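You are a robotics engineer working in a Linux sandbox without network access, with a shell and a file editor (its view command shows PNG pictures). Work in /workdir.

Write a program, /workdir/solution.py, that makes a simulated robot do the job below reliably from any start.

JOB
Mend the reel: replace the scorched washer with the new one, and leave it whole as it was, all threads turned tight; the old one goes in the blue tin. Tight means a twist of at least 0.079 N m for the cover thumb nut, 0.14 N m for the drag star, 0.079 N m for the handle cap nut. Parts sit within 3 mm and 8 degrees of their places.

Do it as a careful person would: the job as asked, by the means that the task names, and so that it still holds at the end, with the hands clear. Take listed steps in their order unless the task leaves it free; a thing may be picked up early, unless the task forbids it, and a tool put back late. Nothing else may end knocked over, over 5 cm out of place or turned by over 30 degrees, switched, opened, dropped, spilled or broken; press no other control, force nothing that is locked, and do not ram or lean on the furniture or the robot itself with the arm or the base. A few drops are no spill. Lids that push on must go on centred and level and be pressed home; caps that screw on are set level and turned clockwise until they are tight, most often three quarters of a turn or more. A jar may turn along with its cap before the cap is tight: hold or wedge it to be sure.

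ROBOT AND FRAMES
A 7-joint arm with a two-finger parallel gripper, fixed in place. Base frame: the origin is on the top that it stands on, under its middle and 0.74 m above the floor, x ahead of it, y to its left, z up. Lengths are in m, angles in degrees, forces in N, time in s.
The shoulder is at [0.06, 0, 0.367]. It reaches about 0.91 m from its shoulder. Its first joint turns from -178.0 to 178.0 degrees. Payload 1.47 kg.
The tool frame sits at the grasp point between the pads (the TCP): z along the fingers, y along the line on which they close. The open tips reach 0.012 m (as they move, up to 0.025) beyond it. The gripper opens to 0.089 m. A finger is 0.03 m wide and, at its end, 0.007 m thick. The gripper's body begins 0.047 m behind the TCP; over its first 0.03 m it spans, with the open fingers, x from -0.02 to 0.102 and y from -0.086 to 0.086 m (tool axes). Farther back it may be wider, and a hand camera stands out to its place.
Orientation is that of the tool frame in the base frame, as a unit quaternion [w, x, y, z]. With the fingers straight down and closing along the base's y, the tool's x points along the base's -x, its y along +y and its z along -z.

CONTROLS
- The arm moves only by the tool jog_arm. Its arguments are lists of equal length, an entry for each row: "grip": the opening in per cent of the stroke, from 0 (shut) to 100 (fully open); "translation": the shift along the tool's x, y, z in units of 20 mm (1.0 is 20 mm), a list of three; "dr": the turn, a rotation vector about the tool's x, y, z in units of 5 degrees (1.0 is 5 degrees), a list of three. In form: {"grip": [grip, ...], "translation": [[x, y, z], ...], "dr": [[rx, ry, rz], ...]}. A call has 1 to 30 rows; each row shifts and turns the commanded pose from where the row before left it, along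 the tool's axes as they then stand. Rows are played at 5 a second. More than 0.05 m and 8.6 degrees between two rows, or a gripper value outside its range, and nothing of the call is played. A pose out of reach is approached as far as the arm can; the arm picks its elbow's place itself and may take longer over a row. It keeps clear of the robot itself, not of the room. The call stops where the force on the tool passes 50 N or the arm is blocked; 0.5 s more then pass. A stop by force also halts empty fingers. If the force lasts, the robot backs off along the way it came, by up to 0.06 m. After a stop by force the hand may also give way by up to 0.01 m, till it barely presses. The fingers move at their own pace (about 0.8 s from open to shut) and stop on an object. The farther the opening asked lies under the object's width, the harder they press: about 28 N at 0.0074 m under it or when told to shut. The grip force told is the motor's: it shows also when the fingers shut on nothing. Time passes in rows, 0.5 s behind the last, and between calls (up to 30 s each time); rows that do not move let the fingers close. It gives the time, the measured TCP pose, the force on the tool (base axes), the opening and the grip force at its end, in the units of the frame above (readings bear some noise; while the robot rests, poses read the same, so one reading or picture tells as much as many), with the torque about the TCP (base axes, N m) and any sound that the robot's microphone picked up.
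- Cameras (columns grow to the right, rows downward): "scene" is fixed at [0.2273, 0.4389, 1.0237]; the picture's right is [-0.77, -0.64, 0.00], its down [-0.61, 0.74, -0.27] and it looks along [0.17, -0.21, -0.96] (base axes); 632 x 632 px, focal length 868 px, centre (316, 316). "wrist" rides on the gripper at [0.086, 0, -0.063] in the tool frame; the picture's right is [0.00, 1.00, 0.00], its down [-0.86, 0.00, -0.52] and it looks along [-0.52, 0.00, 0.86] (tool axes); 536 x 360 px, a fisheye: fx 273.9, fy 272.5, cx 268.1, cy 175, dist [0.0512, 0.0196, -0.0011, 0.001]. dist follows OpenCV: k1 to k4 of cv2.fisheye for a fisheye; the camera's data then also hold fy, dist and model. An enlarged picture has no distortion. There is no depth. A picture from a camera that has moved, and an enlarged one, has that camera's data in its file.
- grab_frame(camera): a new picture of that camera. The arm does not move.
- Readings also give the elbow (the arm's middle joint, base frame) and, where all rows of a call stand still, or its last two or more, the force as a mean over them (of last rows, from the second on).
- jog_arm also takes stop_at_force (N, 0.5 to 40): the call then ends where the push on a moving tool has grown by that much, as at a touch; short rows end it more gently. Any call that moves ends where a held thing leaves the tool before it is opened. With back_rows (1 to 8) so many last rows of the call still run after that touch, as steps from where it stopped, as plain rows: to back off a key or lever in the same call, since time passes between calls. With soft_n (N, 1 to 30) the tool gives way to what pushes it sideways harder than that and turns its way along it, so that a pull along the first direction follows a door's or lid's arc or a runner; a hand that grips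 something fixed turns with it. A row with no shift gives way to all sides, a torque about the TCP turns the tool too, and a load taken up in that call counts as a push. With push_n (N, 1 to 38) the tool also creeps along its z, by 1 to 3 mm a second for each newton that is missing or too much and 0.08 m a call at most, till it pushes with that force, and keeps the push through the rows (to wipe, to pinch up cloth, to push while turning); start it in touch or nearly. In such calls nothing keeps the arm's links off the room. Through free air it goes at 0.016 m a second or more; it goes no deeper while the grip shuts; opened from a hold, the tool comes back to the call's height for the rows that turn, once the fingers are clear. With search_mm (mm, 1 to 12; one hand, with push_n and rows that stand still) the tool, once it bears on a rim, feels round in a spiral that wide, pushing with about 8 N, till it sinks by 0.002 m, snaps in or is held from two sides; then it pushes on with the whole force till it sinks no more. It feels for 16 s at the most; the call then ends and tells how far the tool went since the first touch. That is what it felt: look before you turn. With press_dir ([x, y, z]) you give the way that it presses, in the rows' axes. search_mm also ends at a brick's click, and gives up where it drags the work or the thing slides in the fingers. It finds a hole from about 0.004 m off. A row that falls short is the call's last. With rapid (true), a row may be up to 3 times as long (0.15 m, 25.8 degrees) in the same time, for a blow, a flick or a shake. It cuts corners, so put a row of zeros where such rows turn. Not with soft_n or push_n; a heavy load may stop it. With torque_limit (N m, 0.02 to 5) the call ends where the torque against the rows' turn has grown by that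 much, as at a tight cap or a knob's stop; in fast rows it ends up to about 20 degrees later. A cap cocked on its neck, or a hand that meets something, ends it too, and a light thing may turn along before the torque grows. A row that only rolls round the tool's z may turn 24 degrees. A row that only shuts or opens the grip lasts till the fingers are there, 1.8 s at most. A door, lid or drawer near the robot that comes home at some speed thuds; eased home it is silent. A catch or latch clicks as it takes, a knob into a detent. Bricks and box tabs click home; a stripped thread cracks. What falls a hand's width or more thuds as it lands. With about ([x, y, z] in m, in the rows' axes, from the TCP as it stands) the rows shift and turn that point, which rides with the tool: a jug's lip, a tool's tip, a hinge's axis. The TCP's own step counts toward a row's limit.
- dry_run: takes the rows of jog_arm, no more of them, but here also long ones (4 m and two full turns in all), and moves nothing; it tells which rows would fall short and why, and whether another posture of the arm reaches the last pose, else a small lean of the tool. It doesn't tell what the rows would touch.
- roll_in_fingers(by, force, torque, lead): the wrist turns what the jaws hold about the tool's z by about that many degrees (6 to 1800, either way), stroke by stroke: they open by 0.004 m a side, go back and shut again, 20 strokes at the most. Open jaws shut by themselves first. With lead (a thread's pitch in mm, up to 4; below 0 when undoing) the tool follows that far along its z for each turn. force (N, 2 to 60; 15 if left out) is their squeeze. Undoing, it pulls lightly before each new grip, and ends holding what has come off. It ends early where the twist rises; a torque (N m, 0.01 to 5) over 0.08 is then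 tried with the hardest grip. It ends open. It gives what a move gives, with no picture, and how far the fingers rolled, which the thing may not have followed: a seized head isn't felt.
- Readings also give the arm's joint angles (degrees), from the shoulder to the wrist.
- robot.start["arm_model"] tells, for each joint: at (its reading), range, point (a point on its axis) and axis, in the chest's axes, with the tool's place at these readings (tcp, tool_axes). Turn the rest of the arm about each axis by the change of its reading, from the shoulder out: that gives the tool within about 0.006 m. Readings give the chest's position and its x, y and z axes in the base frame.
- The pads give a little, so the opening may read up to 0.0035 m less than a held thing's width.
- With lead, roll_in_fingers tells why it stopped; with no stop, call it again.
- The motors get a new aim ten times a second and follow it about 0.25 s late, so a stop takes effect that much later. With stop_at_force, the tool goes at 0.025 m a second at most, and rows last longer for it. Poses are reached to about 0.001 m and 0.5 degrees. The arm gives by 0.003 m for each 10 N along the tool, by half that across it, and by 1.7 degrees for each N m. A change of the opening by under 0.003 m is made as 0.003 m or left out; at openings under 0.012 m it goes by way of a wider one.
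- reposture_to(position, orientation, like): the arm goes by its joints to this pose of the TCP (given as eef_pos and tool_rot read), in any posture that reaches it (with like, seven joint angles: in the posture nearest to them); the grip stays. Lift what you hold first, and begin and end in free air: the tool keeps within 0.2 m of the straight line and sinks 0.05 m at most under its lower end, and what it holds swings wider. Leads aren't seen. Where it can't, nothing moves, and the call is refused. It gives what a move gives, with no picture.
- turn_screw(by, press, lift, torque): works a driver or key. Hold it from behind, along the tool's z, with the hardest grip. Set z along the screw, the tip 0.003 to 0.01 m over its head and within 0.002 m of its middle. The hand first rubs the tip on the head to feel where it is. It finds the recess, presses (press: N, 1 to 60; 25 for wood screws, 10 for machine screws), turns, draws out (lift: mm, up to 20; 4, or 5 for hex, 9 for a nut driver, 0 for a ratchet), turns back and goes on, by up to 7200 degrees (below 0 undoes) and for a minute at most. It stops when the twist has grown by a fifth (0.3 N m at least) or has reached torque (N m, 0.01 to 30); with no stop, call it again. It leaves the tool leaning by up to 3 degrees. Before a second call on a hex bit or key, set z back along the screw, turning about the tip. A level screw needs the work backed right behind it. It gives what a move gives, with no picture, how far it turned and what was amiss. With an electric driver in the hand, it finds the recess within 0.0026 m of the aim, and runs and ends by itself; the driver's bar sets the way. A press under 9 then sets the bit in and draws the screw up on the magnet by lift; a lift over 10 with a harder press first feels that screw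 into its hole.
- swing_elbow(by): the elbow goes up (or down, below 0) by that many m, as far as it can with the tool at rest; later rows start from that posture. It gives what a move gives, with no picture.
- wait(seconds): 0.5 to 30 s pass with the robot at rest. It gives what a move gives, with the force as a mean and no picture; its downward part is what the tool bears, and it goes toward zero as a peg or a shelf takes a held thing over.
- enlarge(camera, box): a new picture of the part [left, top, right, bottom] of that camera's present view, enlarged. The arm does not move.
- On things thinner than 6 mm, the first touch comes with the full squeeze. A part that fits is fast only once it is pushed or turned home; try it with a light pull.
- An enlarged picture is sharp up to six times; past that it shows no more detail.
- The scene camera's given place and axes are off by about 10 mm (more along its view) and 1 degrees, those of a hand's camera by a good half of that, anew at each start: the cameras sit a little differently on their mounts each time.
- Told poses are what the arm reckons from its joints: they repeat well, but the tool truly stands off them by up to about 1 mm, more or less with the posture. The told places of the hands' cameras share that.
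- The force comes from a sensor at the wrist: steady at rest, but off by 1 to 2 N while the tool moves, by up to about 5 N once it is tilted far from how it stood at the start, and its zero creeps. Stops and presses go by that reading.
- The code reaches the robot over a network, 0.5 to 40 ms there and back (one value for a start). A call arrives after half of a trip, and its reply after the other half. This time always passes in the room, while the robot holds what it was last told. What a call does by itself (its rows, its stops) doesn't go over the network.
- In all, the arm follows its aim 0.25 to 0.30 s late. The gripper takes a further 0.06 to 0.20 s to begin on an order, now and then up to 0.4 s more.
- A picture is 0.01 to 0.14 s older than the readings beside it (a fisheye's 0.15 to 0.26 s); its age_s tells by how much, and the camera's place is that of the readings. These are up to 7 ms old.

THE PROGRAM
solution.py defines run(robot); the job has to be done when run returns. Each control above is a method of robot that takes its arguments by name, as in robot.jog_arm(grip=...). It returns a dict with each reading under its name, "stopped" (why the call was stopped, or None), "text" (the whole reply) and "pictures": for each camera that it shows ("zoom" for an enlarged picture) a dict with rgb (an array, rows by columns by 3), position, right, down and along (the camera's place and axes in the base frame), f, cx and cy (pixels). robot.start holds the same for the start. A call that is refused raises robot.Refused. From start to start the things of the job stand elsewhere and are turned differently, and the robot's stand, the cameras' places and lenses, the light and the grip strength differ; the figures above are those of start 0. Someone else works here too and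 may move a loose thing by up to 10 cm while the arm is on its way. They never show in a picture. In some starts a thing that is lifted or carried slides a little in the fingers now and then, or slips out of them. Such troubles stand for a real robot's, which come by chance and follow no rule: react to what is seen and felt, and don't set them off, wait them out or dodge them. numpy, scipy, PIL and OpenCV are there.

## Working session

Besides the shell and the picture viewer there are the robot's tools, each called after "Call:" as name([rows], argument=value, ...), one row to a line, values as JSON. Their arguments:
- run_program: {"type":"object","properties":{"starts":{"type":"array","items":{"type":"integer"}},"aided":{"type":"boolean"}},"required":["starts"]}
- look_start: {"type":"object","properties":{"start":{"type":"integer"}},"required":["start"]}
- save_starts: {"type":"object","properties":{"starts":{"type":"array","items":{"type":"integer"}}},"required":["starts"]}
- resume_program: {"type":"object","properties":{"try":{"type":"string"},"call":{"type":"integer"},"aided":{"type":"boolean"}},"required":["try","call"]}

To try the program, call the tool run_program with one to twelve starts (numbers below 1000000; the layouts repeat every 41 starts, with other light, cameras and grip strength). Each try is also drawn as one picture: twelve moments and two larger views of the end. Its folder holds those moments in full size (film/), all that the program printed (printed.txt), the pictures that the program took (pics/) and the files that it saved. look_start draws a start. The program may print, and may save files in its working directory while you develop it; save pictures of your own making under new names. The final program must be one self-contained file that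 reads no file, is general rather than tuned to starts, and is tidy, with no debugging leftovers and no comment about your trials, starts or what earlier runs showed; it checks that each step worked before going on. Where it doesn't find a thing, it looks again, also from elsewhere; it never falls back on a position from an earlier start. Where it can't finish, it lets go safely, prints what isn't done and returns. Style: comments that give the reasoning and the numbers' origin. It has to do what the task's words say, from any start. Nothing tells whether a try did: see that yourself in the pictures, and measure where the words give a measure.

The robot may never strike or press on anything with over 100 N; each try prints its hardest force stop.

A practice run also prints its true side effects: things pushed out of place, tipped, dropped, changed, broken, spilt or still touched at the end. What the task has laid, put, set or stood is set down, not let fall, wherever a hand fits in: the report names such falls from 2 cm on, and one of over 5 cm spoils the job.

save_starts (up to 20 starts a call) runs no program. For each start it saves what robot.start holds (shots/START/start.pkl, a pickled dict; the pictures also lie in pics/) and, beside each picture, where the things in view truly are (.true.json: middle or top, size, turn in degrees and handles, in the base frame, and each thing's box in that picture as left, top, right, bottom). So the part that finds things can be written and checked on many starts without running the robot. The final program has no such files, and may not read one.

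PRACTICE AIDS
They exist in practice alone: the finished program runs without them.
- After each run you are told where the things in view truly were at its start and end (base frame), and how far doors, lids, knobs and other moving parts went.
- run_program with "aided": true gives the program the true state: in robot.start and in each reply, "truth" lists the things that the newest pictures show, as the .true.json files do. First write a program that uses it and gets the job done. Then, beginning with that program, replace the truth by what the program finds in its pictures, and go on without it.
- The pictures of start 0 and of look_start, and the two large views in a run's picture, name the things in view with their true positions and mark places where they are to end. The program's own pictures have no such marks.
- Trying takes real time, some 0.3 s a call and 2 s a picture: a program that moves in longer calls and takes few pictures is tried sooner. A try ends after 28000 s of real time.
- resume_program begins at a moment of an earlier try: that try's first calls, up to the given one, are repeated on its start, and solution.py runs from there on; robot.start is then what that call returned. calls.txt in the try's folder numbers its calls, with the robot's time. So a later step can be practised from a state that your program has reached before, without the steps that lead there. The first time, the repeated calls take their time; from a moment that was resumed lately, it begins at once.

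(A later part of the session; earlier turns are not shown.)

```bash
cd /workdir && cat dev/parts/65_fallen* dev/parts/68_whole* dev/parts/70_run*
```

```text
    # -- parts that have fallen --------------------------------------------------------------------

    def look_round(self, point, radius, height, slants, skip=0):
        """A view of a point at each of the slants, from the sides from which the reel hides it least."""
        x, y, _, _ = relative(self.reel, np.r_[point, 0])
        away = np.degrees(np.arctan2(-y, -x)) if np.hypot(x, y) > 0.01 else 0
        turns, views = bearing_of(point) - self.facing + np.arange(-135, 136, 45), []
        for turn in sorted(turns, key=lambda turn: abs(wrap(turn - away)))[skip:]:
            try:
                views.append(self.look(point, radius, height, slants[len(views)], turn))
            except Trouble:
                note("  look failed")
                self.hover(self.reel)
            if len(views) == len(slants):
                return views
        raise Trouble("the camera can't be brought there")

    def gap_under(self, corners, others):
        """How far the lowest of a part's corners is over the ground, or over the thing that it lies on."""
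        middle = corners.mean(0)
        tops = [other[:, 2].max() for other in others]
        floors = [top for other, top in zip(others, tops) if depth_in(other, np.r_[middle[:2], top][None])[0] > -0.002]
        return min(corners[:, 2].min() - np.array([self.ground(np.r_[middle, 0]), *floors]), key=abs)

    def possible(self, part, put, gap, views):
        """Rules out a lie that floats, reaches into the reel, or has the wrong colour."""
        propped = any(depth_in(corners, put.points).max() >= -0.003 for corners in self.obstacles(part))
        if gap < -0.02 or gap > 0.005 and not propped:
            return False
        cores = np.array([corners.mean(0) for corners in put.blocks])
        room = np.array([depth_in(corners, core[None])[0] / 2 for corners, core in zip(put.blocks, cores)])
        if any(np.mean(depth_in(corners, put.points) > 0.001) > 0.25 or (depth_in(corners, cores) > -room).any()
               for corners in self.reel_blocks()):
            return False
        # The nuts differ in colour alone: brass has under half as much blue as red, steel has more.
        red, _, blue = np.median([view.colours((put.points + cores[0])[None] / 2) for view in views], axis=(0, 1, 2))
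        note(f"      colour {blue / red:.2f}")
        return part.body is not NUT_BODY or (blue < 0.5 * red) == (part is self.cap)

    def examine(self, part, spot, again=True):
        """How a part lies near that spot on the ground, from three close looks, and how sure that is."""
        body, middle = part.body, spot + [0, 0, 0.025 if part is self.cover else 0.01]
        reach, cell = 0.013 + 0.15 * body.radius, max(0.0004, body.radius / 60)
        views = self.look_round(middle, body.radius + reach, max(0.13, 3 * body.radius), (None, 28, 28))
        for view in views:
            view.ignore(self.loose_blocks(part))
        others = [corners for corners in self.obstacles(part) if np.linalg.norm(corners.mean(0) - spot) < 0.15]
        lies = body.lies + np.r_[spot, 0, 0, 0]
        scores, places = zip(*(search_lies(view, body.shape, lies, middle, reach, cell) for view in views))
        scores, best, sure, lie = np.mean(scores, axis=0), 0, 0, None
        for index in body.likeliest(scores):
            shift = meeting(np.array([view.eye for view in views]), np.array(places)[:, index]) - middle
            pose = lies[index] + np.r_[shift, 0, 0, 0]
            # The lies are 15 degrees apart: at the cover's rim that is 14 mm.
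            for width in (0.012, 0.008, 0.004) * (part is self.cover) + (0.002, 0.001):
                pose, _ = refine(views, body.shape, pose, range(6), width, others if width < 0.003 else ())
            # The arm's small errors differ from look to look, so each is judged by itself.
            fit = np.mean([refine([view], body.shape, pose, (0, 1), 0.0018, others)[1] for view in views])
            put = body.shape.at(pose)
            gap = self.gap_under(np.concatenate(put.blocks), others)
            # The true lie fits well, rests on something, and explains many edges.
            edges = sum(put.seen(view, others).sum() for view in views)
            worth = fit + 0.5 * scores[index] - 20 * min(abs(gap), 0.004) + 0.15 * np.log(edges + 1)
            note(f"    lie {scores[index]:.2f} {fit:.2f} {worth:.2f} tilt {tilt_of(pose):.0f} gap {gap * 1e3:.1f}")
            if fit > 0.42 and worth > best and self.possible(part, put, gap, views):
                best, sure = worth, fit + scores[index] - 20 * min(abs(gap), 0.007)
                # Its height is seen less surely than it is known from what it rests on.
                lie = pose - [0, 0, gap if abs(gap) < 0.003 else 0, 0, 0, 0]
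        if lie is None:
            return 0, None
        # A part at the edge of the searched area is easily seen wrong.
        if again and np.linalg.norm(body.middle_at(lie)[:2] - spot[:2]) > 0.5 * reach:
            return self.examine(part, np.r_[body.middle_at(lie)[:2], spot[2]], again=False)
        if not body.period:
            x, y, _ = attitude(lie)[:, 2]
            lie[3:] = np.degrees(np.arctan2(x, -y)), 0, tilt_of(lie)
        return sure, lie

    def comb(self, part, side, count):
        """Spots where a lost part may lie: first where it was set down, then square by square round there."""
        if part.pose[2] == BOARD:
            yield part.pose[:3]
        body, last = part.body, relative(self.board, part.pose[:4])[:2]
        # Squares of 90 mm cover the board and the strips of table beside it.
        squares = sorted(product(range(-4, 5), range(-3, 3)),
                         key=lambda square: np.linalg.norm(0.09 * np.array(square) - last))
        for x, y in squares[:count]:
            middle = within(self.board, mm(90 * x, 90 * y, 0))[:3]
            if radius_of(middle) > FAR + 0.06:
                continue
            corners = np.array(list(product((x - 0.6, x + 0.6), (y - 0.6, y + 0.6)))) * 0.09
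            heights = set(np.where(on_board(corners, 0), BOARD, 0))
            if part is self.cover and max(abs(x), abs(y)) <= 1:
                heights |= {0.04, 0.062, 0.084}      # it is large enough to hang on the reel at any height
            elif not x and not y:
                heights = {0.106 if self.cover in self.mounted else 0.084}
            radius = 0.065 + 0.8 * body.radius
            view, = self.look_round(middle + [0, 0, max(heights)], radius, 2.6 * radius, [None], side)
            view.ignore(self.finger_blocks() + self.loose_blocks(part))
            if part is not self.cover:
                view.ignore([corners for corners in self.reel_blocks() if corners[:, 2].max() > max(heights) + 0.003])
            guesses, cell = [], max(0.0007, body.radius / 40)
            for z in heights:
                lies = body.lies + np.r_[middle[:2], z, 0, 0, 0]
                scores, places = search_lies(view, body.shape, lies, middle + [0, 0, z + 0.01], 0.055, cell)
                guesses += [(score, place - [0, 0, 0.01]) for score, place in zip(scores, places)]
            tried = []
            for score, spot in sorted(guesses, key=lambda guess: -guess[0]):
                apart = all(np.linalg.norm(spot[:2] - other) > body.radius for other in tried)
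                if score > 0.28 and len(tried) < 2 and apart:
                    tried.append(spot[:2])
                    note(f"  comb {part.name} {x},{y} {score:.2f} {relative(self.board, np.r_[spot, 0])[:3] * 1e3}")
                    yield spot

    def find_lost(self, part):
        """A part in plain view scores over 0.95. A doubtful find counts only if there is no better one."""
        best, lie = 0.8, None
        for side, count in enumerate((22, 22, 54)):
            for spot in self.comb(part, side, count):
                sure, pose = self.examine(part, spot)
                note(f"  sure {sure:.2f}")
                if sure > 0.95:
                    return pose
                if sure > best:
                    best, lie = sure, pose
            if lie is not None:
                return lie
        raise Hopeless(f"the {part.name} is nowhere to be seen")

    @staticmethod
    def best_release(body, corners, span, slant, pad):
        """The hand's pitch for letting go of a part that would be upright at the pitch slant.

        corners are the part's, from its grip; pad is where that lies in the hand. Returns a cost too.
        A finger's corner may reach the board first, and the part then falls the rest."""
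        pitch = np.arange(PITCHES[0], PITCHES[1] + 1, 2)
        tilt = np.abs(wrap(pitch - slant, 360 / body.ends))

        def under(points, angle):
            angle = np.radians(angle)
            return (np.outer(np.cos(angle), points[:, 2]) - np.outer(np.sin(angle), points[:, 0])).min(1)

        hand = np.concatenate(hand_blocks(span, span + 0.008))
        fall = np.maximum(0, under(pad[None], pitch) + under(corners, pitch - slant) - under(hand, pitch))
        rests = np.abs(tilt[:, None] - np.abs(body.rests)).min(1) < 8
        cost = np.where(tilt <= body.rights, 25 * tilt / body.rights, np.where(rests, 100 + 1.5 * tilt, np.inf)) \
            + np.where(fall < 0.011, 2500 * fall, np.inf) + 0.05 * np.abs(pitch)
        return cost.min(), pitch[np.argmin(cost)]

    @staticmethod
    def grips_on(body, pose):
        """Ways to close the jaws on a part: the point between them, the width there, the hand's axes,
        and for a proper grip the hand's yaw and pitch in the part's axes.

        If there is no room for a proper grip, any lump of the part will do to bring it into the open."""
        rot = attitude(pose)
        for grip in body.grips:
            for turn in product(grip.yaws, range(-180, 180, 5)):
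                yield pose[:3] + rot @ grip.middle / 1000, grip.span / 1000, rot @ attitude([0, 0, 0, *turn]), turn
        for corners, turn in product(body.shape.at(pose).blocks, product(range(0, 360, 10), range(-45, 31, 15))):
            axes = attitude([0, 0, 0, *turn])
            span = round(np.ptp(corners @ axes[:, 1]), 3)
            if span < 0.04:
                yield (corners.min(0) + corners.max(0)) / 2, span, axes, None

    def ways_to_take(self, part, pose):
        """Hand poses for taking a part as it lies, best first, with the width and the pitch for letting go.

        The hand pitches about the line between its pads, and that turns the part upright."""
        body, ways = part.body, []
        terrains = [(self.terrain(margin, part), cost) for margin, cost in ((0.007, 0), (0.003, 12), (0.001, 35))]
        for middle, span, axes, turn in self.grips_on(body, pose):
            if axes[2, 2] < 0.45:
                continue
            yaw, pitch, roll = Rotation.from_matrix(axes).as_euler("ZYX", degrees=True)
            aside = wrap(yaw - bearing_of(middle))
            if not PITCHES[0] < pitch < PITCHES[1] or abs(roll) > 46 or abs(aside) > 143:
                continue
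            # The part may be up to 13 mm aside on the pads, and 1.5 to 8 mm up from their tips.
            pads = np.array(list(product((-13, -11, -8, -4, 0, 4, 8, 11, 13), [0], (1.5, 2.5, 5, 8)))) / 1000
            bites = np.minimum(0.015 - np.abs(pads[:, 0]), pads[:, 2])
            pads[:, 2] -= tip_reach(span)
            spots, cloud = middle - pads @ axes.T, hand_skin(span, span + 0.008) @ axes.T
            costs = np.min([np.where(terrain.lowest(spots, cloud) < spots[:, 2] - 0.0006, cost, np.inf)
                            for terrain, cost in terrains], axis=0)
            costs += 5000 * np.maximum(0, 0.005 - bites) + 0.3 * abs(roll) + 0.1 * abs(pitch) + 0.02 * abs(aside)
            costs += 100 * sum(np.trace(axes.T @ other) > 2.7 for other in self.in_vain)
            for spot, pad, cost in zip(spots, pads, costs):
                if cost < np.inf:
                    more, release = 400 + 2000 * span, pitch
                    if turn:
                        corners = (body.corners - (middle - pose[:3]) @ attitude(pose)) @ about_z(turn[0])
                        more, release = self.best_release(body, corners, span, turn[1], pad)
                    ways.append((cost + more, np.r_[spot, bearing_of(middle) + aside, pitch, roll], span, release))
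        # Each attitude is offered once, and only if the hand misses the rest of the part.
        own, offered = body.shape.at(pose).blocks, set()
        for cost, hand, span, release in sorted(ways, key=lambda way: way[0]):
            if cost < np.inf and tuple(hand[3:]) not in offered and len(offered) < 100:
                cloud = hand_skin(span, span + 0.008) @ attitude(hand).T + hand[:3]
                cloud = cloud[np.linalg.norm(cloud - pose[:3], axis=1) < 2 * body.radius]
                if all((depth_in(corners, cloud) < 0.0012).all() for corners in own):
                    offered.add(tuple(hand[3:]))
                    note(f"  way {cost:.0f} {np.r_[hand[3] - self.facing, hand[4:]]} span {span} release {release:.0f}")
                    yield hand, span, release

    def fetch(self, part, pose):
        """Takes a part as it lies and lifts it; returns the pitch at which to let it go."""
        arm = self.arm
        for hand, span, release in self.ways_to_take(part, pose):
            if arm.reaches(hand[:3], hand[3], hand[4:]):
                break
        else:
            raise Trouble(f"the {part.name} lies where the hand can't get at it")
        self.in_vain.append(attitude(hand))
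        # The hand comes down in the plane of its pads.
        closing = attitude(hand)[:, 1]
        up = unit(np.array([0, 0, 1]) - closing[2] * closing)
        start = hand[:3] + up * (0.012 + 1.2 * min(part.body.radius, 0.025))
        height = max(start[2] + 0.04, self.clear_height([start], [hand[3]], span + 0.008))
        self.travel(np.r_[start[:2], height], hand[3], span + 0.008)
        self.tilt_to(hand[4:])
        for goal, step in ((start, 0.005), (hand[:3], 0.002)):
            if all(self.feel([(goal, arm.yaw, arm.opening)], step=step, stop_at_force=3)
                   and arm.pos[2] > goal[2] + 0.002 for _ in range(2)):
                raise Trouble(f"the fingers met something beside the {part.name}")
        self.must(arm.move(opening=0))
        show(self, "fetch")
        if not max(0.004, span - 0.01) < arm.width < span + 0.003:
            arm.move(opening=span + 0.008)
            raise Trouble(f"the fingers did not close on the {part.name}")
        turn = Rotation.from_matrix(attitude(hand).T @ attitude(pose)).as_euler("ZYX", degrees=True)
        self.held, self.hold, part.pose = part, np.r_[(pose[:3] - arm.pos) @ attitude(hand), turn], None
        if all(self.feel([(start, arm.yaw, 0)], step=0.003, stop_at_force=4) for _ in range(4)):
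            part.pose = pose
            self.release()
            raise Trouble(f"the {part.name} is stuck")
        self.tilt_to((0, 0))
        self.in_vain.clear()
        return release

    def stand_up(self, pitch):
        """Sets the held part down in the open, with the hand at that pitch."""
        arm, part, kept = self.arm, self.held, self.kept_free()
        yaws = sorted(self.facing + np.arange(-150, 151, 30), key=lambda yaw: abs(yaw - arm.yaw))
        # A part that isn't upright yet must be taken again, from the side to which its top leans.
        x, _, z = attitude([0, 0, 0, 0, pitch]) @ attitude(self.hold)[:, 2]
        upright = abs(wrap(np.degrees(np.arccos(z)), 360 / part.body.ends)) <= part.body.rights + 1
        later = None if upright else 44 if x > 0 else -56
        for later, (margin, kept), yaw in product((later, None), ((0.025, kept), (0.025, []), (0.01, [])), yaws):
            place = self.free_place(part, self.hold, [yaw, pitch], arm.width + 0.009, margin, kept, later)
            # A tilted hand runs into the joints' stops if the wrist is close to the robot.
            if place is not None and all(radius_of(place - 0.25 * fingers_down(yaw, tilt)[:, 2]) > NEAR + 0.06
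                                         and arm.reaches(place, yaw, (tilt, 0)) for tilt in {pitch, later or pitch}):
                break
        else:
            raise Trouble(f"there is no room to stand the {part.name} up")
        # Should the arm fail to get down there, another place is taken the next time.
        self.blocked += Shape().block(disc(30), 0, 30).at(np.r_[place[:2], BOARD, 0]).blocks
        note(f"  stand {margin} {yaw - self.facing:.0f} {pitch} {later} {relative(self.board, np.r_[place, 0])[:3] * 1e3}")
        self.travel(np.r_[place[:2], max(place[2] + 0.04, self.clear_height([place], [yaw], 0))], yaw)
        self.tilt_to((pitch, 0))
        self.feel_to(place[2] + 0.006, 3, 0.005)
        for _ in range(3):
            if not self.feel_to(place[2] - 0.003, 2) or arm.pos[2] < place[2] + 0.002:
                break
        show(self, f"stood {(arm.pos[2] - place[2]) * 1e3:.1f}")
        spot = place + attitude([0, 0, 0, yaw, pitch]) @ (self.hold[:3] + attitude(self.hold) @ part.body.middle)
        part.pose = np.r_[spot[:2], BOARD, 0]
        self.blocked.pop()
        self.release()
        self.hover(self.reel)

    def recover(self, part, cramped=False):
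        """Finds a part that has fallen or was moved, and leaves it upright on the board."""
        part.astray = True
        if np.linalg.norm(part.pose[:2] - self.reel[:2]) < 0.1 and part.pose[2] > part.seat[2]:
            last, part.pose = part.pose, None
            self.mounted.append(part)
            if self.on_reel(part) is not None:
                part.astray = False
                raise Trouble(f"the {part.name} fell back on its post")
            self.mounted.remove(part)
            part.pose = last
        for _ in range(6):
            self.free_hand()
            self.must(self.arm.move(opening=Arm.STROKE))
            pose = self.find_lost(part)
            middle = part.body.middle_at(pose)
            part.pose, tilt = np.r_[middle[:2], BOARD, 0], abs(wrap(tilt_of(pose), 360 / part.body.ends))
            found(self, part, pose)
            if tilt < 5 and abs(middle[2] - part.body.middle[2] - BOARD) < 0.0025 and not cramped:
                pose = np.r_[(pose[:3] if part.period else middle)[:2], BOARD, pose[3]]
                # The cover's turn shows only in its holes, which its body leaves out.
                part.pose = self.seek(part, [pose], 0.01, (BOARD,)) if part is self.cover else pose
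                part.astray = False
                return
            self.leaflet = max(self.leaflet, relative(self.board, part.pose)[1] + 0.02)
            self.stand_up(self.fetch(part, pose))
            cramped = False
        raise Trouble(f"the {part.name} could not be set upright")
    # -- the whole -------------------------------------------------------------------------------

    def let_down(self):
        """The last resort: lowers what is held, right where it is, till it bears, and lets go."""
        arm = self.arm
        if self.held:
            arm.move(np.r_[arm.pos[:2], 0], step=0.005, stop_at_force=3)
            arm.move(opening=arm.width + 0.009)
            self.rise(0.25)

    def free_hand(self):
        """Leaves a held part on its thread, or else lays it on the board, and rises clear."""
        arm = self.arm
        arm.near = NEAR
        if self.held in self.mounted:
            self.release()
        elif self.held and self.held.astray:
            self.hover(self.reel)
            self.stand_up(0)
        elif self.held:
            if np.linalg.norm(arm.pos[:2] - self.reel[:2]) < 0.05:
                self.lift_off()
            self.lay_down()
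        self.rise(0.25)
        if any(arm.tilt):
            self.hover(self.reel)

    def persist(self, step, *parts):
        """Each step starts from whatever state it finds, so after a trouble it is simply done again."""
        for attempt in range(10):
            try:
                if attempt or self.held:
                    self.free_hand()
                step(*parts)
                return
            except (Trouble, self.robot.Refused, np.linalg.LinAlgError) as trouble:
                print(trouble)
                troubled(self, trouble)
        raise Hopeless("that was the tenth try")

    def steps(self):
        return [("find the reel", self.find_reel), ("find the new washer and the tin", self.survey_board),
                *((f"take off the {part.name}", self.remove, part) for part in self.stack[::-1]),
                ("put the scorched washer in the tin", self.discard, self.old),
                *((f"put on the {part.name}", self.install, part) for part in (self.new, *self.stack)),
                ("make sure that the scorched washer is in the tin", self.discard, self.old)]
def run(robot):
    job = Job(robot)
    steps = job.steps()
    while steps:
        name, step, *parts = steps[0]
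        try:
            job.persist(step, *parts)
        except Exception as reason:      # whatever it is, the hand still has to be freed
            print(f"Could not {name}: {reason}")
            # The reel can be built up even if the old washer is lost; the last step looks for it again.
            if step != job.discard or job.old in job.mounted or len(steps) == 1:
                break
        steps.pop(0)
    try:
        job.persist(job.free_hand)
    except Exception:
        job.let_down()
    print("Not done: " + "; ".join(step[0] for step in steps) if steps else "The reel is mended.")
```

```bash
cd /workdir && cat dev/parts/20_see* dev/parts/30_shapes*
```

```text
# ----------------------------------------------------------------------------------------------
# Seeing: known shapes are matched to the edges in a picture
# ----------------------------------------------------------------------------------------------

class View:
    """A picture and its camera. mount is the camera's error: shift and turn in its own axes."""

    def __init__(self, picture, mount=np.zeros(6)):
        self.picture = picture
        self.told = np.array([picture["right"], picture["down"], picture["along"]], float)
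        self.focal = np.array([picture["f"], picture.get("fy", picture["f"])], float)
        self.centre = np.array([picture["cx"], picture["cy"]], float) - 0.5
        self.bend = picture["dist"] if picture.get("model") == "fisheye" else None
        rgb = np.asarray(picture["rgb"], np.float32)
        self.size = np.array(rgb.shape[1::-1])
        # The logarithm makes an edge count the same in light and shade; the 25 keeps grain down.
        self.image = cv2.GaussianBlur(np.log(rgb + 25), (0, 0), 0.8)
        self.open = np.ones(rgb.shape[:2], np.uint8)
        self.remount(mount)

    def remount(self, mount):
        self.eye = np.array(self.picture["position"], float) + self.told.T @ mount[:3]
        self.axes = Rotation.from_rotvec(mount[3:]).as_matrix().T @ self.told

    def pixels(self, points):
        local = (points - self.eye) @ self.axes.T
        side, depth = local[..., :2], local[..., 2:]
        if self.bend is None:
            flat = side / np.maximum(depth, 1e-6)
        else:
            off = np.maximum(np.linalg.norm(side, axis=-1, keepdims=True), 1e-9)
            angle = np.arctan2(off, depth)
            flat = side / off * angle * np.polyval([*self.bend[::-1], 1], angle ** 2)
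        return flat * self.focal + self.centre

    def shows(self, points, margin=3):
        pixels = self.pixels(points)
        column, row = np.moveaxis(np.clip(pixels, 0, self.size - 1).astype(int), -1, 0)
        return ((pixels > margin) & (pixels < self.size - 1 - margin)).all(-1) & (self.open[row, column] > 0)

    def ignore(self, blocks):
        """Leaves out what these known things cover, and 2 mm more, lest they be taken for something else."""
        for corners in blocks:
            if ((corners - self.eye) @ self.axes[2]).min() > 0.01:
                hull = cv2.convexHull(np.clip(self.pixels(corners), -3000, 3000).astype(np.int32))
                cv2.fillConvexPoly(self.open, hull, 0)
                cv2.polylines(self.open, [hull], True, 0, 1 + int(0.004 / self.grain(corners[0])))

    def grain(self, point):
        """The size of a pixel at that place."""
        return np.linalg.norm(point - self.eye) / self.focal[0]

    def sample(self, points, blur=0.0):
        image = cv2.GaussianBlur(self.image, (0, 0), blur) if blur > 0.5 else self.image
        pixels = np.clip(self.pixels(points), -9, 9999).astype(np.float32)
        return cv2.remap(image, pixels[..., 0], pixels[..., 1], cv2.INTER_LINEAR,
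                         borderMode=cv2.BORDER_REPLICATE)

    def colours(self, points):
        return np.exp(self.sample(points)) - 25


def disc(radius, x=0.0, y=0.0):
    angle = np.linspace(0, 2 * np.pi, 96, endpoint=False)
    return np.c_[x + radius * np.cos(angle), y + radius * np.sin(angle)]


class Shape:
    """Edges to look for, and convex blocks that may hide them; given in mm.

    A line on a curved surface has a normal, and is an edge only where the sight grazes it."""

    def __init__(self):
        self.points, self.tangents, self.normals = (np.zeros((0, 3)) for _ in range(3))
        self.blocks = []

    def add(self, points, tangents, normals):
        self.points, self.tangents = np.r_[self.points, points], np.r_[self.tangents, tangents]
        self.normals = np.r_[self.normals, normals]
        return self

    def edge(self, outline, z, count=48, closed=True):
        line = np.array([*outline, outline[0]] if closed else outline, float) / 1000
        way = np.r_[0, np.cumsum(np.linalg.norm(np.diff(line, axis=0), axis=1))]
        marks = (np.arange(count) + 0.5) * way[-1] / count
        here, ahead = (np.c_[np.interp(m, way, line[:, 0]), np.interp(m, way, line[:, 1]),
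                             np.full(count, z / 1000)] for m in (marks, marks + 1e-6))
        return self.add(here, unit(ahead - here), 0 * here)

    def block(self, outline, low, high):
        corners = np.array(outline, float)[::4 if len(outline) > 50 else 1] / 1000
        self.blocks.append(np.r_[np.c_[corners, np.full(len(corners), low / 1000)],
                                 np.c_[corners, np.full(len(corners), high / 1000)]])
        return self

    def turned(self, profile, spacing, x=0.0, smooth=False):
        """A convex turned body, from the radius and height of each corner of its profile."""
        out = np.c_[disc(1)[::3], np.zeros(32)]
        corners = [(out * radius + [x, 0, z]) / 1000 for radius, z in profile]
        for radius, z in profile[-1:] if smooth else profile:
            self.edge(disc(radius, x), z, int(2 * np.pi * radius / spacing))
        for low, high in zip(corners, corners[1:]):
            count, along = int(1000 * np.linalg.norm(high[0] - low[0]) / spacing), unit(high - low)
            for share in (np.arange(count) + 0.5) / max(count, 1):
                self.add(low + share * (high - low), along, np.cross(along, np.cross(out, [0, 0, 1])))
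        self.blocks.append(np.concatenate(corners))
        return self

    def __add__(self, other):
        both = Shape().add(self.points, self.tangents, self.normals).add(other.points, other.tangents, other.normals)
        both.blocks = self.blocks + other.blocks
        return both

    def at(self, pose):
        """The shape put at pose: x, y, z in m, then yaw and perhaps pitch and roll in degrees."""
        rot = attitude(pose)
        put = Shape().add(self.points @ rot.T + pose[:3], self.tangents @ rot.T, self.normals @ rot.T)
        put.blocks = [corners @ rot.T + pose[:3] for corners in self.blocks]
        return put

    def seen(self, view, others=()):
        return view.shows(self.points) & self.faces(view.eye, others)

    def faces(self, eye, others=()):
        """Which edge points have no block between them and the eye."""
        sight = eye - self.points
        # A turned body has a line every 11 degrees, so one is always within 0.1 of grazing.
        free = np.abs((self.normals * unit(sight)).sum(1)) < 0.1
        for corners in [*self.blocks, *others]:
            faces = planes(corners.tobytes())
            # Blocks count as 0.2 mm smaller all round, so that they don't hide their own edges.
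            outside = self.points @ faces[:, :3].T + faces[:, 3] + 0.0002
            nearing = sight @ faces[:, :3].T
            crossing = -outside / np.where(np.abs(nearing) < 1e-12, 1e-12, nearing)
            enters = np.where(nearing < 0, crossing, 0).max(1)
            leaves = np.where(nearing >= 0, crossing, 1).min(1)
            free &= enters >= leaves
        return free


@lru_cache(maxsize=1000)
def planes(corners):
    """The faces of a block, as outward normal and offset. Its corners come as bytes, to be cached."""
    return np.unique(ConvexHull(np.frombuffer(corners).reshape(-1, 3)).equations.round(7), axis=0)


def depth_in(corners, points):
    faces = planes(corners.tobytes())
    return -(points @ faces[:, :3].T + faces[:, 3]).max(1)


def attitude(pose):
    return Rotation.from_euler("ZYX", np.r_[pose[3:], 0, 0][:3], degrees=True).as_matrix()


def tilt_of(pose):
    return np.degrees(np.arccos(np.clip(attitude(pose)[2, 2], -1, 1)))


def unit(vectors):
    return vectors / np.linalg.norm(vectors, axis=-1, keepdims=True)


def edge_directions(view, middle, z, half, cell):
    """The picture laid flat at height z, as edge strength (0 to 1) times exp(2i * direction)."""
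    steps = np.arange(-half, half + 1) * cell
    ground = np.stack([*np.meshgrid(middle[0] + steps, middle[1] + steps), np.full((len(steps),) * 2, z)], -1)
    flat = view.sample(ground, blur=0.5 * cell / view.grain(np.r_[middle[:2], z]))
    flat = cv2.GaussianBlur(flat, (0, 0), 0.7)
    dx, dy = cv2.Sobel(flat, cv2.CV_32F, 1, 0) / 8, cv2.Sobel(flat, cv2.CV_32F, 0, 1) / 8
    xx, yy, xy = (dx * dx).sum(2), (dy * dy).sum(2), (dx * dy).sum(2)
    # A step of about 8 % in brightness counts as half an edge; wood grain stays well below that.
    return (xx - yy + 2j * xy) / (xx + yy + 0.04 ** 2) * view.shows(ground)


def search(view, shape, pose, reach, cell, turns=(0,), others=(), keep=1):
    """Tries the shape all over the square of that reach round pose, at each of the turns.

    Returns the best places as (score, pose); 1 would be a strong edge along every line. The
    picture is laid flat at each of the shape's heights, so perspective doesn't blur the match."""
    shifts = int(np.ceil(reach / cell))
    half = shifts + int(np.linalg.norm(shape.points[:, :2], axis=1).max() / cell) + 2
    size = next_fast_len(2 * half + 1)
    heights = np.unique(shape.points[:, 2].round(4))
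    spectra = [fft2(edge_directions(view, pose, pose[2] + z, half, cell), (size, size)) for z in heights]
    window = np.arange(half - shifts, half + shifts + 1)
    best = np.full((len(window),) * 2, -1.0)
    best_turn = np.zeros_like(best)
    for turn in turns:
        put = shape.at(pose + [0, 0, 0, turn])
        seen = put.seen(view, others) | ~view.shows(put.points)
        cells = np.round((put.points[:, :2] - pose[:2]) / cell).astype(int) % size
        normals = -(put.tangents[:, 0] + 1j * put.tangents[:, 1]) ** 2
        total = np.zeros((size, size), np.complex64)
        for z, spectrum in zip(heights, spectra):
            chosen = seen & (shape.points[:, 2].round(4) == z)
            stencil = np.zeros((size, size), np.complex64)
            np.add.at(stencil, (cells[chosen, 1], cells[chosen, 0]), normals[chosen])
            total += spectrum * np.conj(fft2(stencil))
        score = ifft2(total).real[np.ix_(window, window)] / max(seen.sum(), 1)
        best_turn[score > best] = turn
        best = np.maximum(best, score)
    found, apart = [], max(3, (half - shifts) // 2)
    for _ in range(keep):
        row, column = np.unravel_index(np.argmax(best), best.shape)
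        shift = [(column - shifts) * cell, (row - shifts) * cell, 0, best_turn[row, column]]
        found.append((float(best[row, column]), pose + shift))
        best[max(0, row - apart):row + apart + 1, max(0, column - apart):column + apart + 1] = -1
    return found


def search_lies(view, shape, poses, middle, reach, cell):
    """Like search, for a shape that may lie any way: tries each of the poses, which are near middle.

    Returns each one's best score, and the place on middle's level where it has that. The shape is
    cast onto that level along the lines of sight, which holds for some 50 mm round."""
    def cast(points):
        sight = points - view.eye
        return (view.eye + sight * (middle[2] - view.eye[2]) / sight[:, 2:] - middle)[:, :2]

    puts = [shape.at(pose) for pose in poses]
    shifts, size = int(np.ceil(reach / cell)), int(max(np.abs(cast(put.points)).max() for put in puts) / cell) + 1
    edges = edge_directions(view, middle, middle[2], shifts + size, cell)
    edges, scores, places = np.dstack([edges.real, edges.imag]).astype(np.float32), [], []
    for pose, put in zip(poses, puts):
        seen = shape.faces((view.eye - pose[:3]) @ attitude(pose))
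        here = cast(put.points[seen])
        x, y = unit(cast(put.points[seen] + 1e-4 * put.tangents[seen]) - here).T
        column, row = np.round(here / cell).astype(int).T + size
        stencil = np.zeros((2 * size + 1, 2 * size + 1, 2), np.float32)
        np.add.at(stencil, (row, column), np.c_[y * y - x * x, -2 * x * y])
        _, score, _, place = cv2.minMaxLoc(cv2.matchTemplate(edges, stencil, cv2.TM_CCORR) / seen.sum())
        scores.append(score)
        places.append(middle + np.r_[(np.array(place) - shifts) * cell, 0])
    return np.array(scores), np.array(places)


def meeting(eyes, points):
    """Where the lines of sight through these points come nearest to each other."""
    across = [np.eye(3) - np.outer(way, way) for way in unit(points - eyes)]
    return np.linalg.solve(sum(across), sum(plane @ eye for plane, eye in zip(across, eyes)))


def trace(view, put, width, others=()):
    """Looks across each visible edge point, width to either side, for the sharpest step.

    Returns the points' numbers, the way across, where the step lies, and how clear it is (0 to 1)."""
    index = np.flatnonzero(put.seen(view, others))
    points = put.points[index]
    across = unit(np.cross(points - view.eye, put.tangents[index]))
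    if not len(index):
        return index, across, points, np.zeros(0)
    spacing = 0.5 * view.grain(points.mean(0))
    count = int(np.ceil(width / spacing)) + 2
    offsets = np.arange(-count, count + 1) * spacing
    colours = view.sample(points[:, None] + offsets[None, :, None] * across[:, None])
    slope = np.linalg.norm(colours[:, 2:] - colours[:, :-2], axis=2)
    peaks = (slope[:, 1:-1] >= slope[:, :-2]) & (slope[:, 1:-1] >= slope[:, 2:])
    # Of several steps, a near one is preferred unless the far one is much stronger.
    rank = peaks * np.sqrt(slope[:, 1:-1]) * np.exp(-0.7 * (offsets[2:-2] / width) ** 2)
    rows, top = np.arange(len(index)), np.argmax(rank, 1) + 1
    before, peak, after = (slope[rows, top + k] for k in (-1, 0, 1))
    fine = np.clip(0.5 * (before - after) / np.minimum(before - 2 * peak + after, -1e-9), -1, 1)
    found = points + (offsets[top + 1] + fine * spacing)[:, None] * across
    return index, across, found, peaks.any(1) * peak ** 2 / (peak ** 2 + 0.03 ** 2)


def refine(views, shape, pose, free=(0, 1, 3), width=0.001, others=()):
    """Pulls the shape onto the edges. Returns its pose and the share of its lines that fit."""
    pose, free = np.array(pose, float), list(free)
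    finest = max(0.00025, 1.2 * views[0].grain(shape.at(pose).points.mean(0)))
    for span in (width, width, 0.6 * width, finest, finest):
        span, put = max(span, finest), shape.at(pose)
        traces = [trace(view, put, span, others) for view in views]
        index, across, found, clear = (np.concatenate(part) for part in zip(*traces))
        if len(index) < 8:
            return pose, 0.0
        miss = ((found - put.points[index]) * across).sum(1)
        lever = put.points[index] - pose[:3]
        axes = np.c_[[0, 0, 1], about_z(pose[3])[:, 1], attitude(pose)[:, 0]]
        effect = np.c_[across, np.radians(np.cross(lever, across) @ axes)][:, free]
        change = np.zeros(len(free))
        for _ in range(6):
            weight = clear / (1 + ((miss - effect @ change) / (0.35 * span)) ** 2) ** 2
            # The small extra term leaves alone what the edges don't tell, such as a round part's turn.
            change = np.linalg.solve(effect.T * weight @ effect + 1e-8 * np.eye(len(free)), effect.T * weight @ miss)
        pose[free] += change
    return pose, float(np.mean(clear * (np.abs(miss - effect @ change) < 0.7 * finest)))
# ----------------------------------------------------------------------------------------------
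# The things, in mm, each from the middle of its foot
# ----------------------------------------------------------------------------------------------

def box(x0, x1, half):
    return [(x0, -half), (x1, -half), (x1, half), (x0, half)]


def nut_shape():
    """Thumb nuts and cap nut alike: a knurled drum under a flat, smooth top."""
    return (Shape().edge(disc(6.05), 12.8).edge(disc(8.35), 10.5, 24)
            .block(disc(8.2), 1, 10.5).block(disc(6.05), 10.5, 12.8))


def star_shape(heights=(9.3,)):
    arm = np.array([(9.5, -4.7), (25.8, -3.3), (27.3, -2.3), (27.9, 0), (27.3, 2.3), (25.8, 3.3), (9.5, 4.7)])
    star = Shape().edge(disc(4.9), 10, 24)
    for turn in range(0, 360, 60):
        outline = arm @ about_z(turn)[:2, :2].T
        star.block(outline, 3, 9.3)
        for z in heights:
            star.edge(outline, z, 24, closed=False)
    return star


def handle_shape():
    """From its square hole: the counterweight lies at x = -27, the knob at x = 58."""
    handle = Shape().edge(disc(7, -27), 22.1, 32).edge(disc(8.5, -27), 20.3, 32).edge(box(-3.05, 3.05, 3.05), 6, 16)
    for side in (-1, 1):
        handle.edge([(-18, 8 * side), (44, 7.4 * side)], 6, 40, closed=False)
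    return handle.block(disc(8.5, -27), 6, 21).block(disc(11.5, 58), 10, 42).block(box(-30, 62, 7.4), 0, 6)


def cover_shape():
    cover = Shape().edge(disc(53.85), 20, 144).edge(disc(10.1), 37.1, 24).edge(disc(11.4), 35.3, 24)
    return cover.block(disc(53.85), 0, 20).block(disc(11.3), 22, 36)


def cover_holes():
    return Shape().edge(disc(8, 27), 22, 32).edge(disc(3.45, -22, -36), 22, 20).edge(disc(3.45, -22, 36), 22, 20)


def tin_shape():
    corner = disc(8)[:25] + [42, 32]
    rim = np.concatenate([corner, (corner * [-1, 1])[::-1], -corner, (corner * [1, -1])[::-1]])
    return Shape().edge(rim, 22, 120)


def crank_shape():
    """The handle as it is seen from any side."""
    crank = Shape().turned([(8.35, 7), (8.35, 19.6), (6.6, 22.1)], 1.2, -27, smooth=True)
    crank.turned([(8.6, 11.5), (11.2, 25), (11.2, 31), (8.6, 41.3)], 1.2, 58, smooth=True)
    for side, z in product((-1, 1), (0, 6.3)):
        crank.edge([(-30, 7.8 * side), (60, 7.1 * side)], z, 50, closed=False)
    return crank.block([(-35, -7.8), (65, -7.05), (65, 7.05), (-35, 7.8)], 0, 6.3)


NUT, STAR, HANDLE, COVER, TIN = nut_shape(), star_shape(), handle_shape(), cover_shape(), tin_shape()
SLEEVE = Shape().edge(disc(5.08), 24, 32).edge(disc(6.16), 24, 32).edge(disc(7.05), 23.1, 32).block(disc(7), 0, 23)
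WASHER = (Shape().edge(disc(17.95), 5.6, 72).edge(disc(17.95), 0.4, 72).edge(disc(4.95), 6, 16)
          .block(disc(17.95), 0, 5.6))
OPEN_FRAME = (Shape().edge(disc(49.15), 84.2, 96).edge(disc(53.6), 84, 96).edge(disc(20, 27), 93.5)
              .block(disc(21, 27), 84, 93.5))
TIP = Shape().edge(disc(1.52), 0, 24).edge(disc(2.5), -1.4, 16)     # of the shaft or a stud, from its top

# A place where the jaws can take a part: its middle, the width there, and the hand's yaws in the part's axes.
Grip = namedtuple("Grip", "middle span yaws")


class Body:
    """A part in the round, for when it has fallen.

    rests: the tilts at which it lies on a flat top; leans: those to try for when it is propped up.
    rights: the tilt from which it falls back upright. ends: 2 if either end may be up.
    period: after how many degrees about its own axis it looks the same, 0 if it is round."""

    def __init__(self, shape, grips, rests, leans, rights, ends=1, period=0):
        self.shape, self.grips, self.rests, self.rights, self.ends = shape, grips, rests, rights, ends
        self.corners, self.period = np.concatenate(shape.blocks), period
        self.middle = (self.corners.min(0) + self.corners.max(0)) / 2
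        self.radius = np.linalg.norm(self.corners - self.middle, axis=1).max()
        turns = []
        for tilt in (*rests, *leans):
            if period == 360:
                turns += [(way, tilt, 0) for way in range(0, 360, 5)]
            else:
                ways = range(0, 360, 45 if period else 15) if tilt % 180 else (0,)
                turns += [(way, tilt, spin) for way in ways for spin in range(0, period or 1, 6)]
        # Each lie is a pose from a spot on the ground under the part's middle.
        self.lies = np.array([[*-turn.apply(self.middle)[:2], -turn.apply(self.corners)[:, 2].min(),
                               *turn.as_euler("ZYX", degrees=True)]
                              for turn in Rotation.from_euler("ZXZ", turns, degrees=True)])

    def middle_at(self, pose):
        return pose[:3] + attitude(pose) @ self.middle

    def likeliest(self, scores):
        """The numbers of the best lies: for each tilt up to three, with axes over 25 degrees apart."""
        axes = []
        for index in np.argsort(-scores):
            axis = attitude(self.lies[index])[:, 2]
            alike = [other for other in axes if abs(other[2] - axis[2]) < 0.01]
            if len(alike) < 3 and all(other @ axis < 0.9 for other in alike):
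                axes.append(axis)
                yield index


ALL_ROUND = range(0, 360, 15)
# A nut may stay on the cone under its top, at 129 degrees; the handle rests on knob and weight, at 82.
NUT_BODY = Body(
    Shape().turned([(7.2, 0), (8.1, 0.8), (8.2, 3.6), (8.35, 10.3), (6.05, 12.8)], 1).edge(disc(3.6), 0, 32),
    [Grip((0, 0, 6.5), 15.6, ALL_ROUND)], rests=(0, 90, 180), leans=(45, 108, 129), rights=35)
SLEEVE_BODY = Body(
    Shape().turned([(6.16, 0), (7.05, 0.9), (7.05, 23.1), (6.16, 24)], 1)
    .edge(disc(5.08), 0, 32).edge(disc(5.08), 24, 32),
    [Grip((0, 0, 12), 13.5, ALL_ROUND)], rests=(0, 90), leans=(35, 62), rights=6, ends=2)
WASHER_BODY = Body(
    Shape().turned([(17.95, 0.4), (17.95, 5.6)], 1.5).edge(disc(4.95), 0, 20).edge(disc(4.95), 6, 20),
    [Grip((0, 0, 3), 35.8, ALL_ROUND)], rests=(0,), leans=(20, 40, 62, 88), rights=50, ends=2)
STAR_BODY = Body(
    star_shape((3.3, 9.3)).turned([(9.3, 0), (9.9, 0.8)], 1.5).block(disc(9.6), 0.8, 9.7).edge(disc(4.7), 0, 24),
    [Grip((0, 0, 6.4), 55.8, range(30, 360, 60))], rests=(0, 180), leans=(24, 156, 75, 105), rights=77, period=60)
HANDLE_BODY = Body(
    crank_shape(),
    [Grip((12, 0, 3), 15, (0, 180)), Grip((58, 0, 27), 22.4, ALL_ROUND)], rests=(0, 82, -82), leans=(), rights=8,
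    period=360)
COVER_BODY = Body(
    Shape().turned([(53.85, 0), (53.85, 20), (52, 21.8)], 3).turned([(11.3, 22), (11.4, 35.3), (10.1, 37.1)], 2),
    [Grip((0, 0, 31), 22, ALL_ROUND)], rests=(0,), leans=(12, 27, 43, 58, 72), rights=20)


def mm(x, y, z, turn=0.0):
    return np.array([x / 1000, y / 1000, z / 1000, turn])


def within(frame, pose):
    """A pose given in a frame, in the axes that the frame itself is given in."""
    return np.r_[frame[:3] + about_z(frame[3]) @ pose[:3], frame[3] + pose[3]]


def relative(frame, pose):
    return np.r_[about_z(-frame[3]) @ (pose[:3] - frame[:3]), wrap(pose[3] - frame[3])]


def whole_reel_outline():
    """The few large features by which the whole reel is told from afar."""
    reel = Shape().edge(disc(53.85), 104, 64).edge(disc(11, 85), 178, 16)
    reel.edge(disc(8), 158, 12).edge(disc(8, 27), 158, 12)
    for side in (-1, 1):
        reel.edge(disc(7, -22, 36 * side), 118, 12).edge([(36, 7.8 * side), (72, 7.4 * side)], 144, 14, closed=False)
    return reel


# The reel's frame: under the middle of its cover, at z = 0, with x towards the handle's knob.
# The board's frame is the same, as it was before the reel was touched.
BOARD = 0.018                                 # height of the board's top
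BOARD_X, BOARD_Y = (-0.38, 0.38), (-0.19, 0.11)
PEG = 0.030                                   # height at which the new washer lies on its peg
TIN_FLOOR = 0.004
SHAFT, STUDS = mm(27, 0, 153), (mm(-22, -36, 115.1), mm(-22, 36, 115.1))     # their tips
PITCH = 0.001        # of all three threads
THREAD = 0.006       # how far a nut rises till it is off

BARE_REEL = (Shape().block(disc(55), 18, 86).block(box(-28, 28, 5) + np.array([0, 55]), 18, 70)      # frame, foot
             .block(disc(21, 27), 86, 94).block(disc(4.5, 27), 94, 153)                               # gear, shaft
             .block(disc(3, -22, -36), 86, 116).block(disc(3, -22, 36), 86, 116))                     # studs
CLEATS = sum((Shape().block(box(55, 66, 23), 18, 35).at(mm(0, 0, 0, turn)) for turn in range(0, 360, 90)), Shape())
PLANK = Shape().block(list(product(BOARD_X, BOARD_Y)) * np.array(1000), 0, 1000 * BOARD)
# The leaflet leans back behind the board, 265 mm up over 193 mm; it is taken in steps, from its foot.
LEAFLET = Shape()
for back in range(0, 193, 8):
    LEAFLET.block(box(-400, 400, 4) + np.array([0, back + 4]), 0, 1.37 * (back + 8))


def on_board(spots, margin):
    x, y = spots[..., 0], spots[..., 1]
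    return np.minimum(np.minimum(x - BOARD_X[0], BOARD_X[1] - x), np.minimum(y - BOARD_Y[0], BOARD_Y[1] - y)) > margin


class Thing:
    """shape: what is seen of it from above. bulk: a shape whose blocks enclose it.

    period: after how many degrees it looks the same, 0 if it is round.
    pose: where it was last seen, unless it is on the reel or in the hand."""

    def __init__(self, name, shape, bulk, period=0):
        self.name, self.shape, self.bulk, self.period = name, shape, bulk, period
        self.pose = None


class Part(Thing):
    """seat: its foot on the reel. post: the tip that it goes on over. span: its width in the grip.
    wide: the opening at which the fingers pass round it. tips: how far over its foot they take it.
    tight: the twist to turn it to, if it has a thread."""

    def __init__(self, name, shape, body, seat, post, span, wide, tips, period=0, tight=0.0):
        super().__init__(name, shape, body.shape, period)
        self.body, self.seat, self.post, self.tight = body, seat, post, tight
        self.span, self.wide, self.tips = span / 1000, wide / 1000, tips / 1000
        self.rise = 0.0          # how far over its seat it sits, while it is on its post
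        self.astray = False      # set until it is known to stand upright on the board again

    @property
    def on_post(self):
        return self.seat + [0, 0, self.rise, 0]


# ----------------------------------------------------------------------------------------------
# Keeping clear
# ----------------------------------------------------------------------------------------------

def skin(blocks):
    """Points all over the blocks' faces."""
    points = list(blocks)
    for corners in blocks:
        spacing = max(0.0035, np.ptp(corners, axis=0).max() / 14)
        lines = [np.linspace(low, high, int((high - low) / spacing) + 2)
                 for low, high in zip(corners.min(0), corners.max(0))]
        grid = np.stack(np.meshgrid(*lines), -1).reshape(-1, 3)
        depth = depth_in(corners, grid)
        points.append(grid[(depth > -1e-6) & (depth < spacing / 2)])
    return np.concatenate(points)


@lru_cache(maxsize=100)
def hand_blocks(narrow, wide):
    """The hand, fingers down, from its TCP: first what the fingers sweep between two openings."""
    hand, inner, outer, tip = Shape(), 500 * narrow, 500 * wide, -1000 * tip_reach(narrow)
    for thick, low, high in ((8, tip, tip + 7), (13, tip + 7, 15), (30, 15, 47)):
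        for side in (-1, 1):
            hand.block([(x, side * y) for x in (-15, 15) for y in (inner, outer + thick)], low, high)
    # The body with the camera, the wrist, and the last joint but one, 76 mm off to any side.
    return (hand.block(box(-20, 102, 86), 47, 77).block(box(-50, 105, 86), 77, 110)
            .block(disc(50), 110, 205).block(disc(120), 205, 290).blocks)


@lru_cache(maxsize=100)
def hand_skin(narrow, wide):
    return skin(hand_blocks(narrow, wide))


class Terrain:
    """The heights of the blocks, each widened by margin, on a 1 mm grid round the robot."""

    SIZE = 2600

    def __init__(self, blocks, margin):
        self.tops = np.zeros((self.SIZE, self.SIZE), np.float32)
        for corners in sorted(blocks, key=lambda corners: corners[:, 2].max()):
            outline = 1000 * (corners[:, None, :2] + disc(margin)[::8]).reshape(-1, 2) + self.SIZE // 2
            cv2.fillConvexPoly(self.tops, cv2.convexHull(outline.round().astype(np.int32)), float(corners[:, 2].max()))

    def lowest(self, spots, cloud):
        """For each spot, the lowest TCP height at which these points, given from the TCP, are clear."""
        strides = np.int32([1, self.SIZE])
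        at, off = ((1000 * points[:, :2]).round().astype(np.int32) @ strides for points in (spots, cloud))
        cells = (at + self.SIZE // 2 * (1 + self.SIZE))[:, None] + off
        return (self.tops.take(cells, mode="clip") - cloud[:, 2].astype(np.float32)).max(1)
```

```bash
cd /workdir && head -30 runs/049_start85/log.txt; echo ....; grep -h "guess\|calib view\|^mount" runs/04[5-9]_start*/log.txt | awk '{print}' | grep guess | sort | head -20; cat dev/r1.py; cat tmp/mk.py; ls runs/049_start85
```

```text
== 0 find the reel
guess 0.47 [  0.54   -0.084  -0.012 224.   ]
calib view 0.41 [-16.059   9.71   -4.245  -5.625]
calib view 0.39 [-15.653   9.952  -4.765  -3.511]
calib view 0.45 [-15.195   4.914  -3.599  -5.518]
calib view 0.34 [-23.49   12.178  -5.042  -6.216]
calib view 0.38 [-26.911   7.551  -5.186  -4.865]
mount [-4.528 -5.387 -6.844] [-0.792  0.289  0.427] reel [   0.56    -0.074    0.    -141.354] error 0.19
[saved s1 at call 12]
== 1 find the new washer and the tin
seek tin 0.65 [  0.164  -0.263   0.    144.   ]
  pinpoint 0.59 0.33 [ 2.19   5.255  0.    -3.669]
seek tin 0.49 [  0.236   0.03    0.018 136.   ]
  pinpoint 0.34 0.38 [-2.801 -5.992  0.    -2.597]
seek tin 0.47 [  0.279  -0.147   0.018 140.   ]
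  pinpoint 0.46 0.49 [-5.393 -5.246  0.     1.427]
seek tin 0.55 [  0.286  -0.156   0.018 140.   ]
  pinpoint 0.23 0.28 [ 4.911 -5.573  0.     1.355]
seek tin 0.52 [ 0.299 -0.013  0.018 44.   ]
  pinpoint 0.24 0.31 [-6.067 -0.067  0.     1.772]
seek tin 0.43 [  0.252   0.011   0.018 132.   ]
  pinpoint 0.16 0.19 [ -5.651  -1.408   0.    -12.244]
seek tin 0.58 [  0.164  -0.263   0.    144.   ]
  pinpoint 0.58 0.44 [ 2.515  5.613  0.    -2.682]
seek tin 0.53 [  0.252   0.045   0.018 136.   ]
  pinpoint 0.35 0.37 [-0.122 -5.769  0.     1.29 ]
seek tin 0.50 [  0.285  -0.14    0.018 140.   ]
  pinpoint 0.45 0.49 [-6.286  3.428  0.     1.416]
seek tin 0.57 [  0.165  -0.264   0.    148.   ]
  pinpoint 0.59 0.35 [ 4.812  4.247  0.    -5.979]
....
guess 0.47 [  0.54   -0.084  -0.012 224.   ]
guess 0.57 [  0.557  -0.08    0.    176.   ]
guess 0.66 [  0.315  -0.492   0.    136.   ]
guess 0.66 [  0.489   0.308   0.    224.   ]
guess 0.67 [  0.311  -0.486   0.012 136.   ]
guess 0.67 [  0.462   0.344   0.012 224.   ]
guess 0.68 [  0.484   0.303   0.012 224.   ]
guess 0.69 [  0.342  -0.455   0.    136.   ]
guess 0.69 [  0.488   0.31   -0.012 224.   ]
guess 0.70 [  0.3    -0.494   0.    136.   ]
guess 0.70 [  0.306  -0.476  -0.012 136.   ]
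guess 0.71 [  0.278  -0.453   0.    136.   ]
@guarded
def run(robot):
    do_steps(Job(robot))
import sys,glob,base64,py_compile
def source():
    out=''
    for f in sorted(glob.glob('/workdir/dev/parts/*.py')):
        t=open(f).read().rstrip('\n')+'\n'
        out+=('\n' if t.startswith('    ') else '\n\n' if out else '')+t
    return out
if __name__=='__main__':
    src=source()+'\n\n'+open('/workdir/dev/debug.py').read()
    if len(sys.argv)>2: src+='STATE=%r\n'%base64.b64encode(open(sys.argv[2],'rb').read())
    src+=open(sys.argv[1]).read()
    open('/workdir/solution.py','w').write(src); py_compile.compile('/workdir/solution.py',doraise=True)
calls.txt
film
film.png
log.txt
pics
printed.txt
solution.py
state_c156.pkl
state_c220.pkl
state_c286.pkl
state_c352.pkl
state_c418.pkl
state_c485.pkl
state_c553.pkl
state_c621.pkl
state_c693.pkl
state_c88.pkl
state_s1.pkl
```

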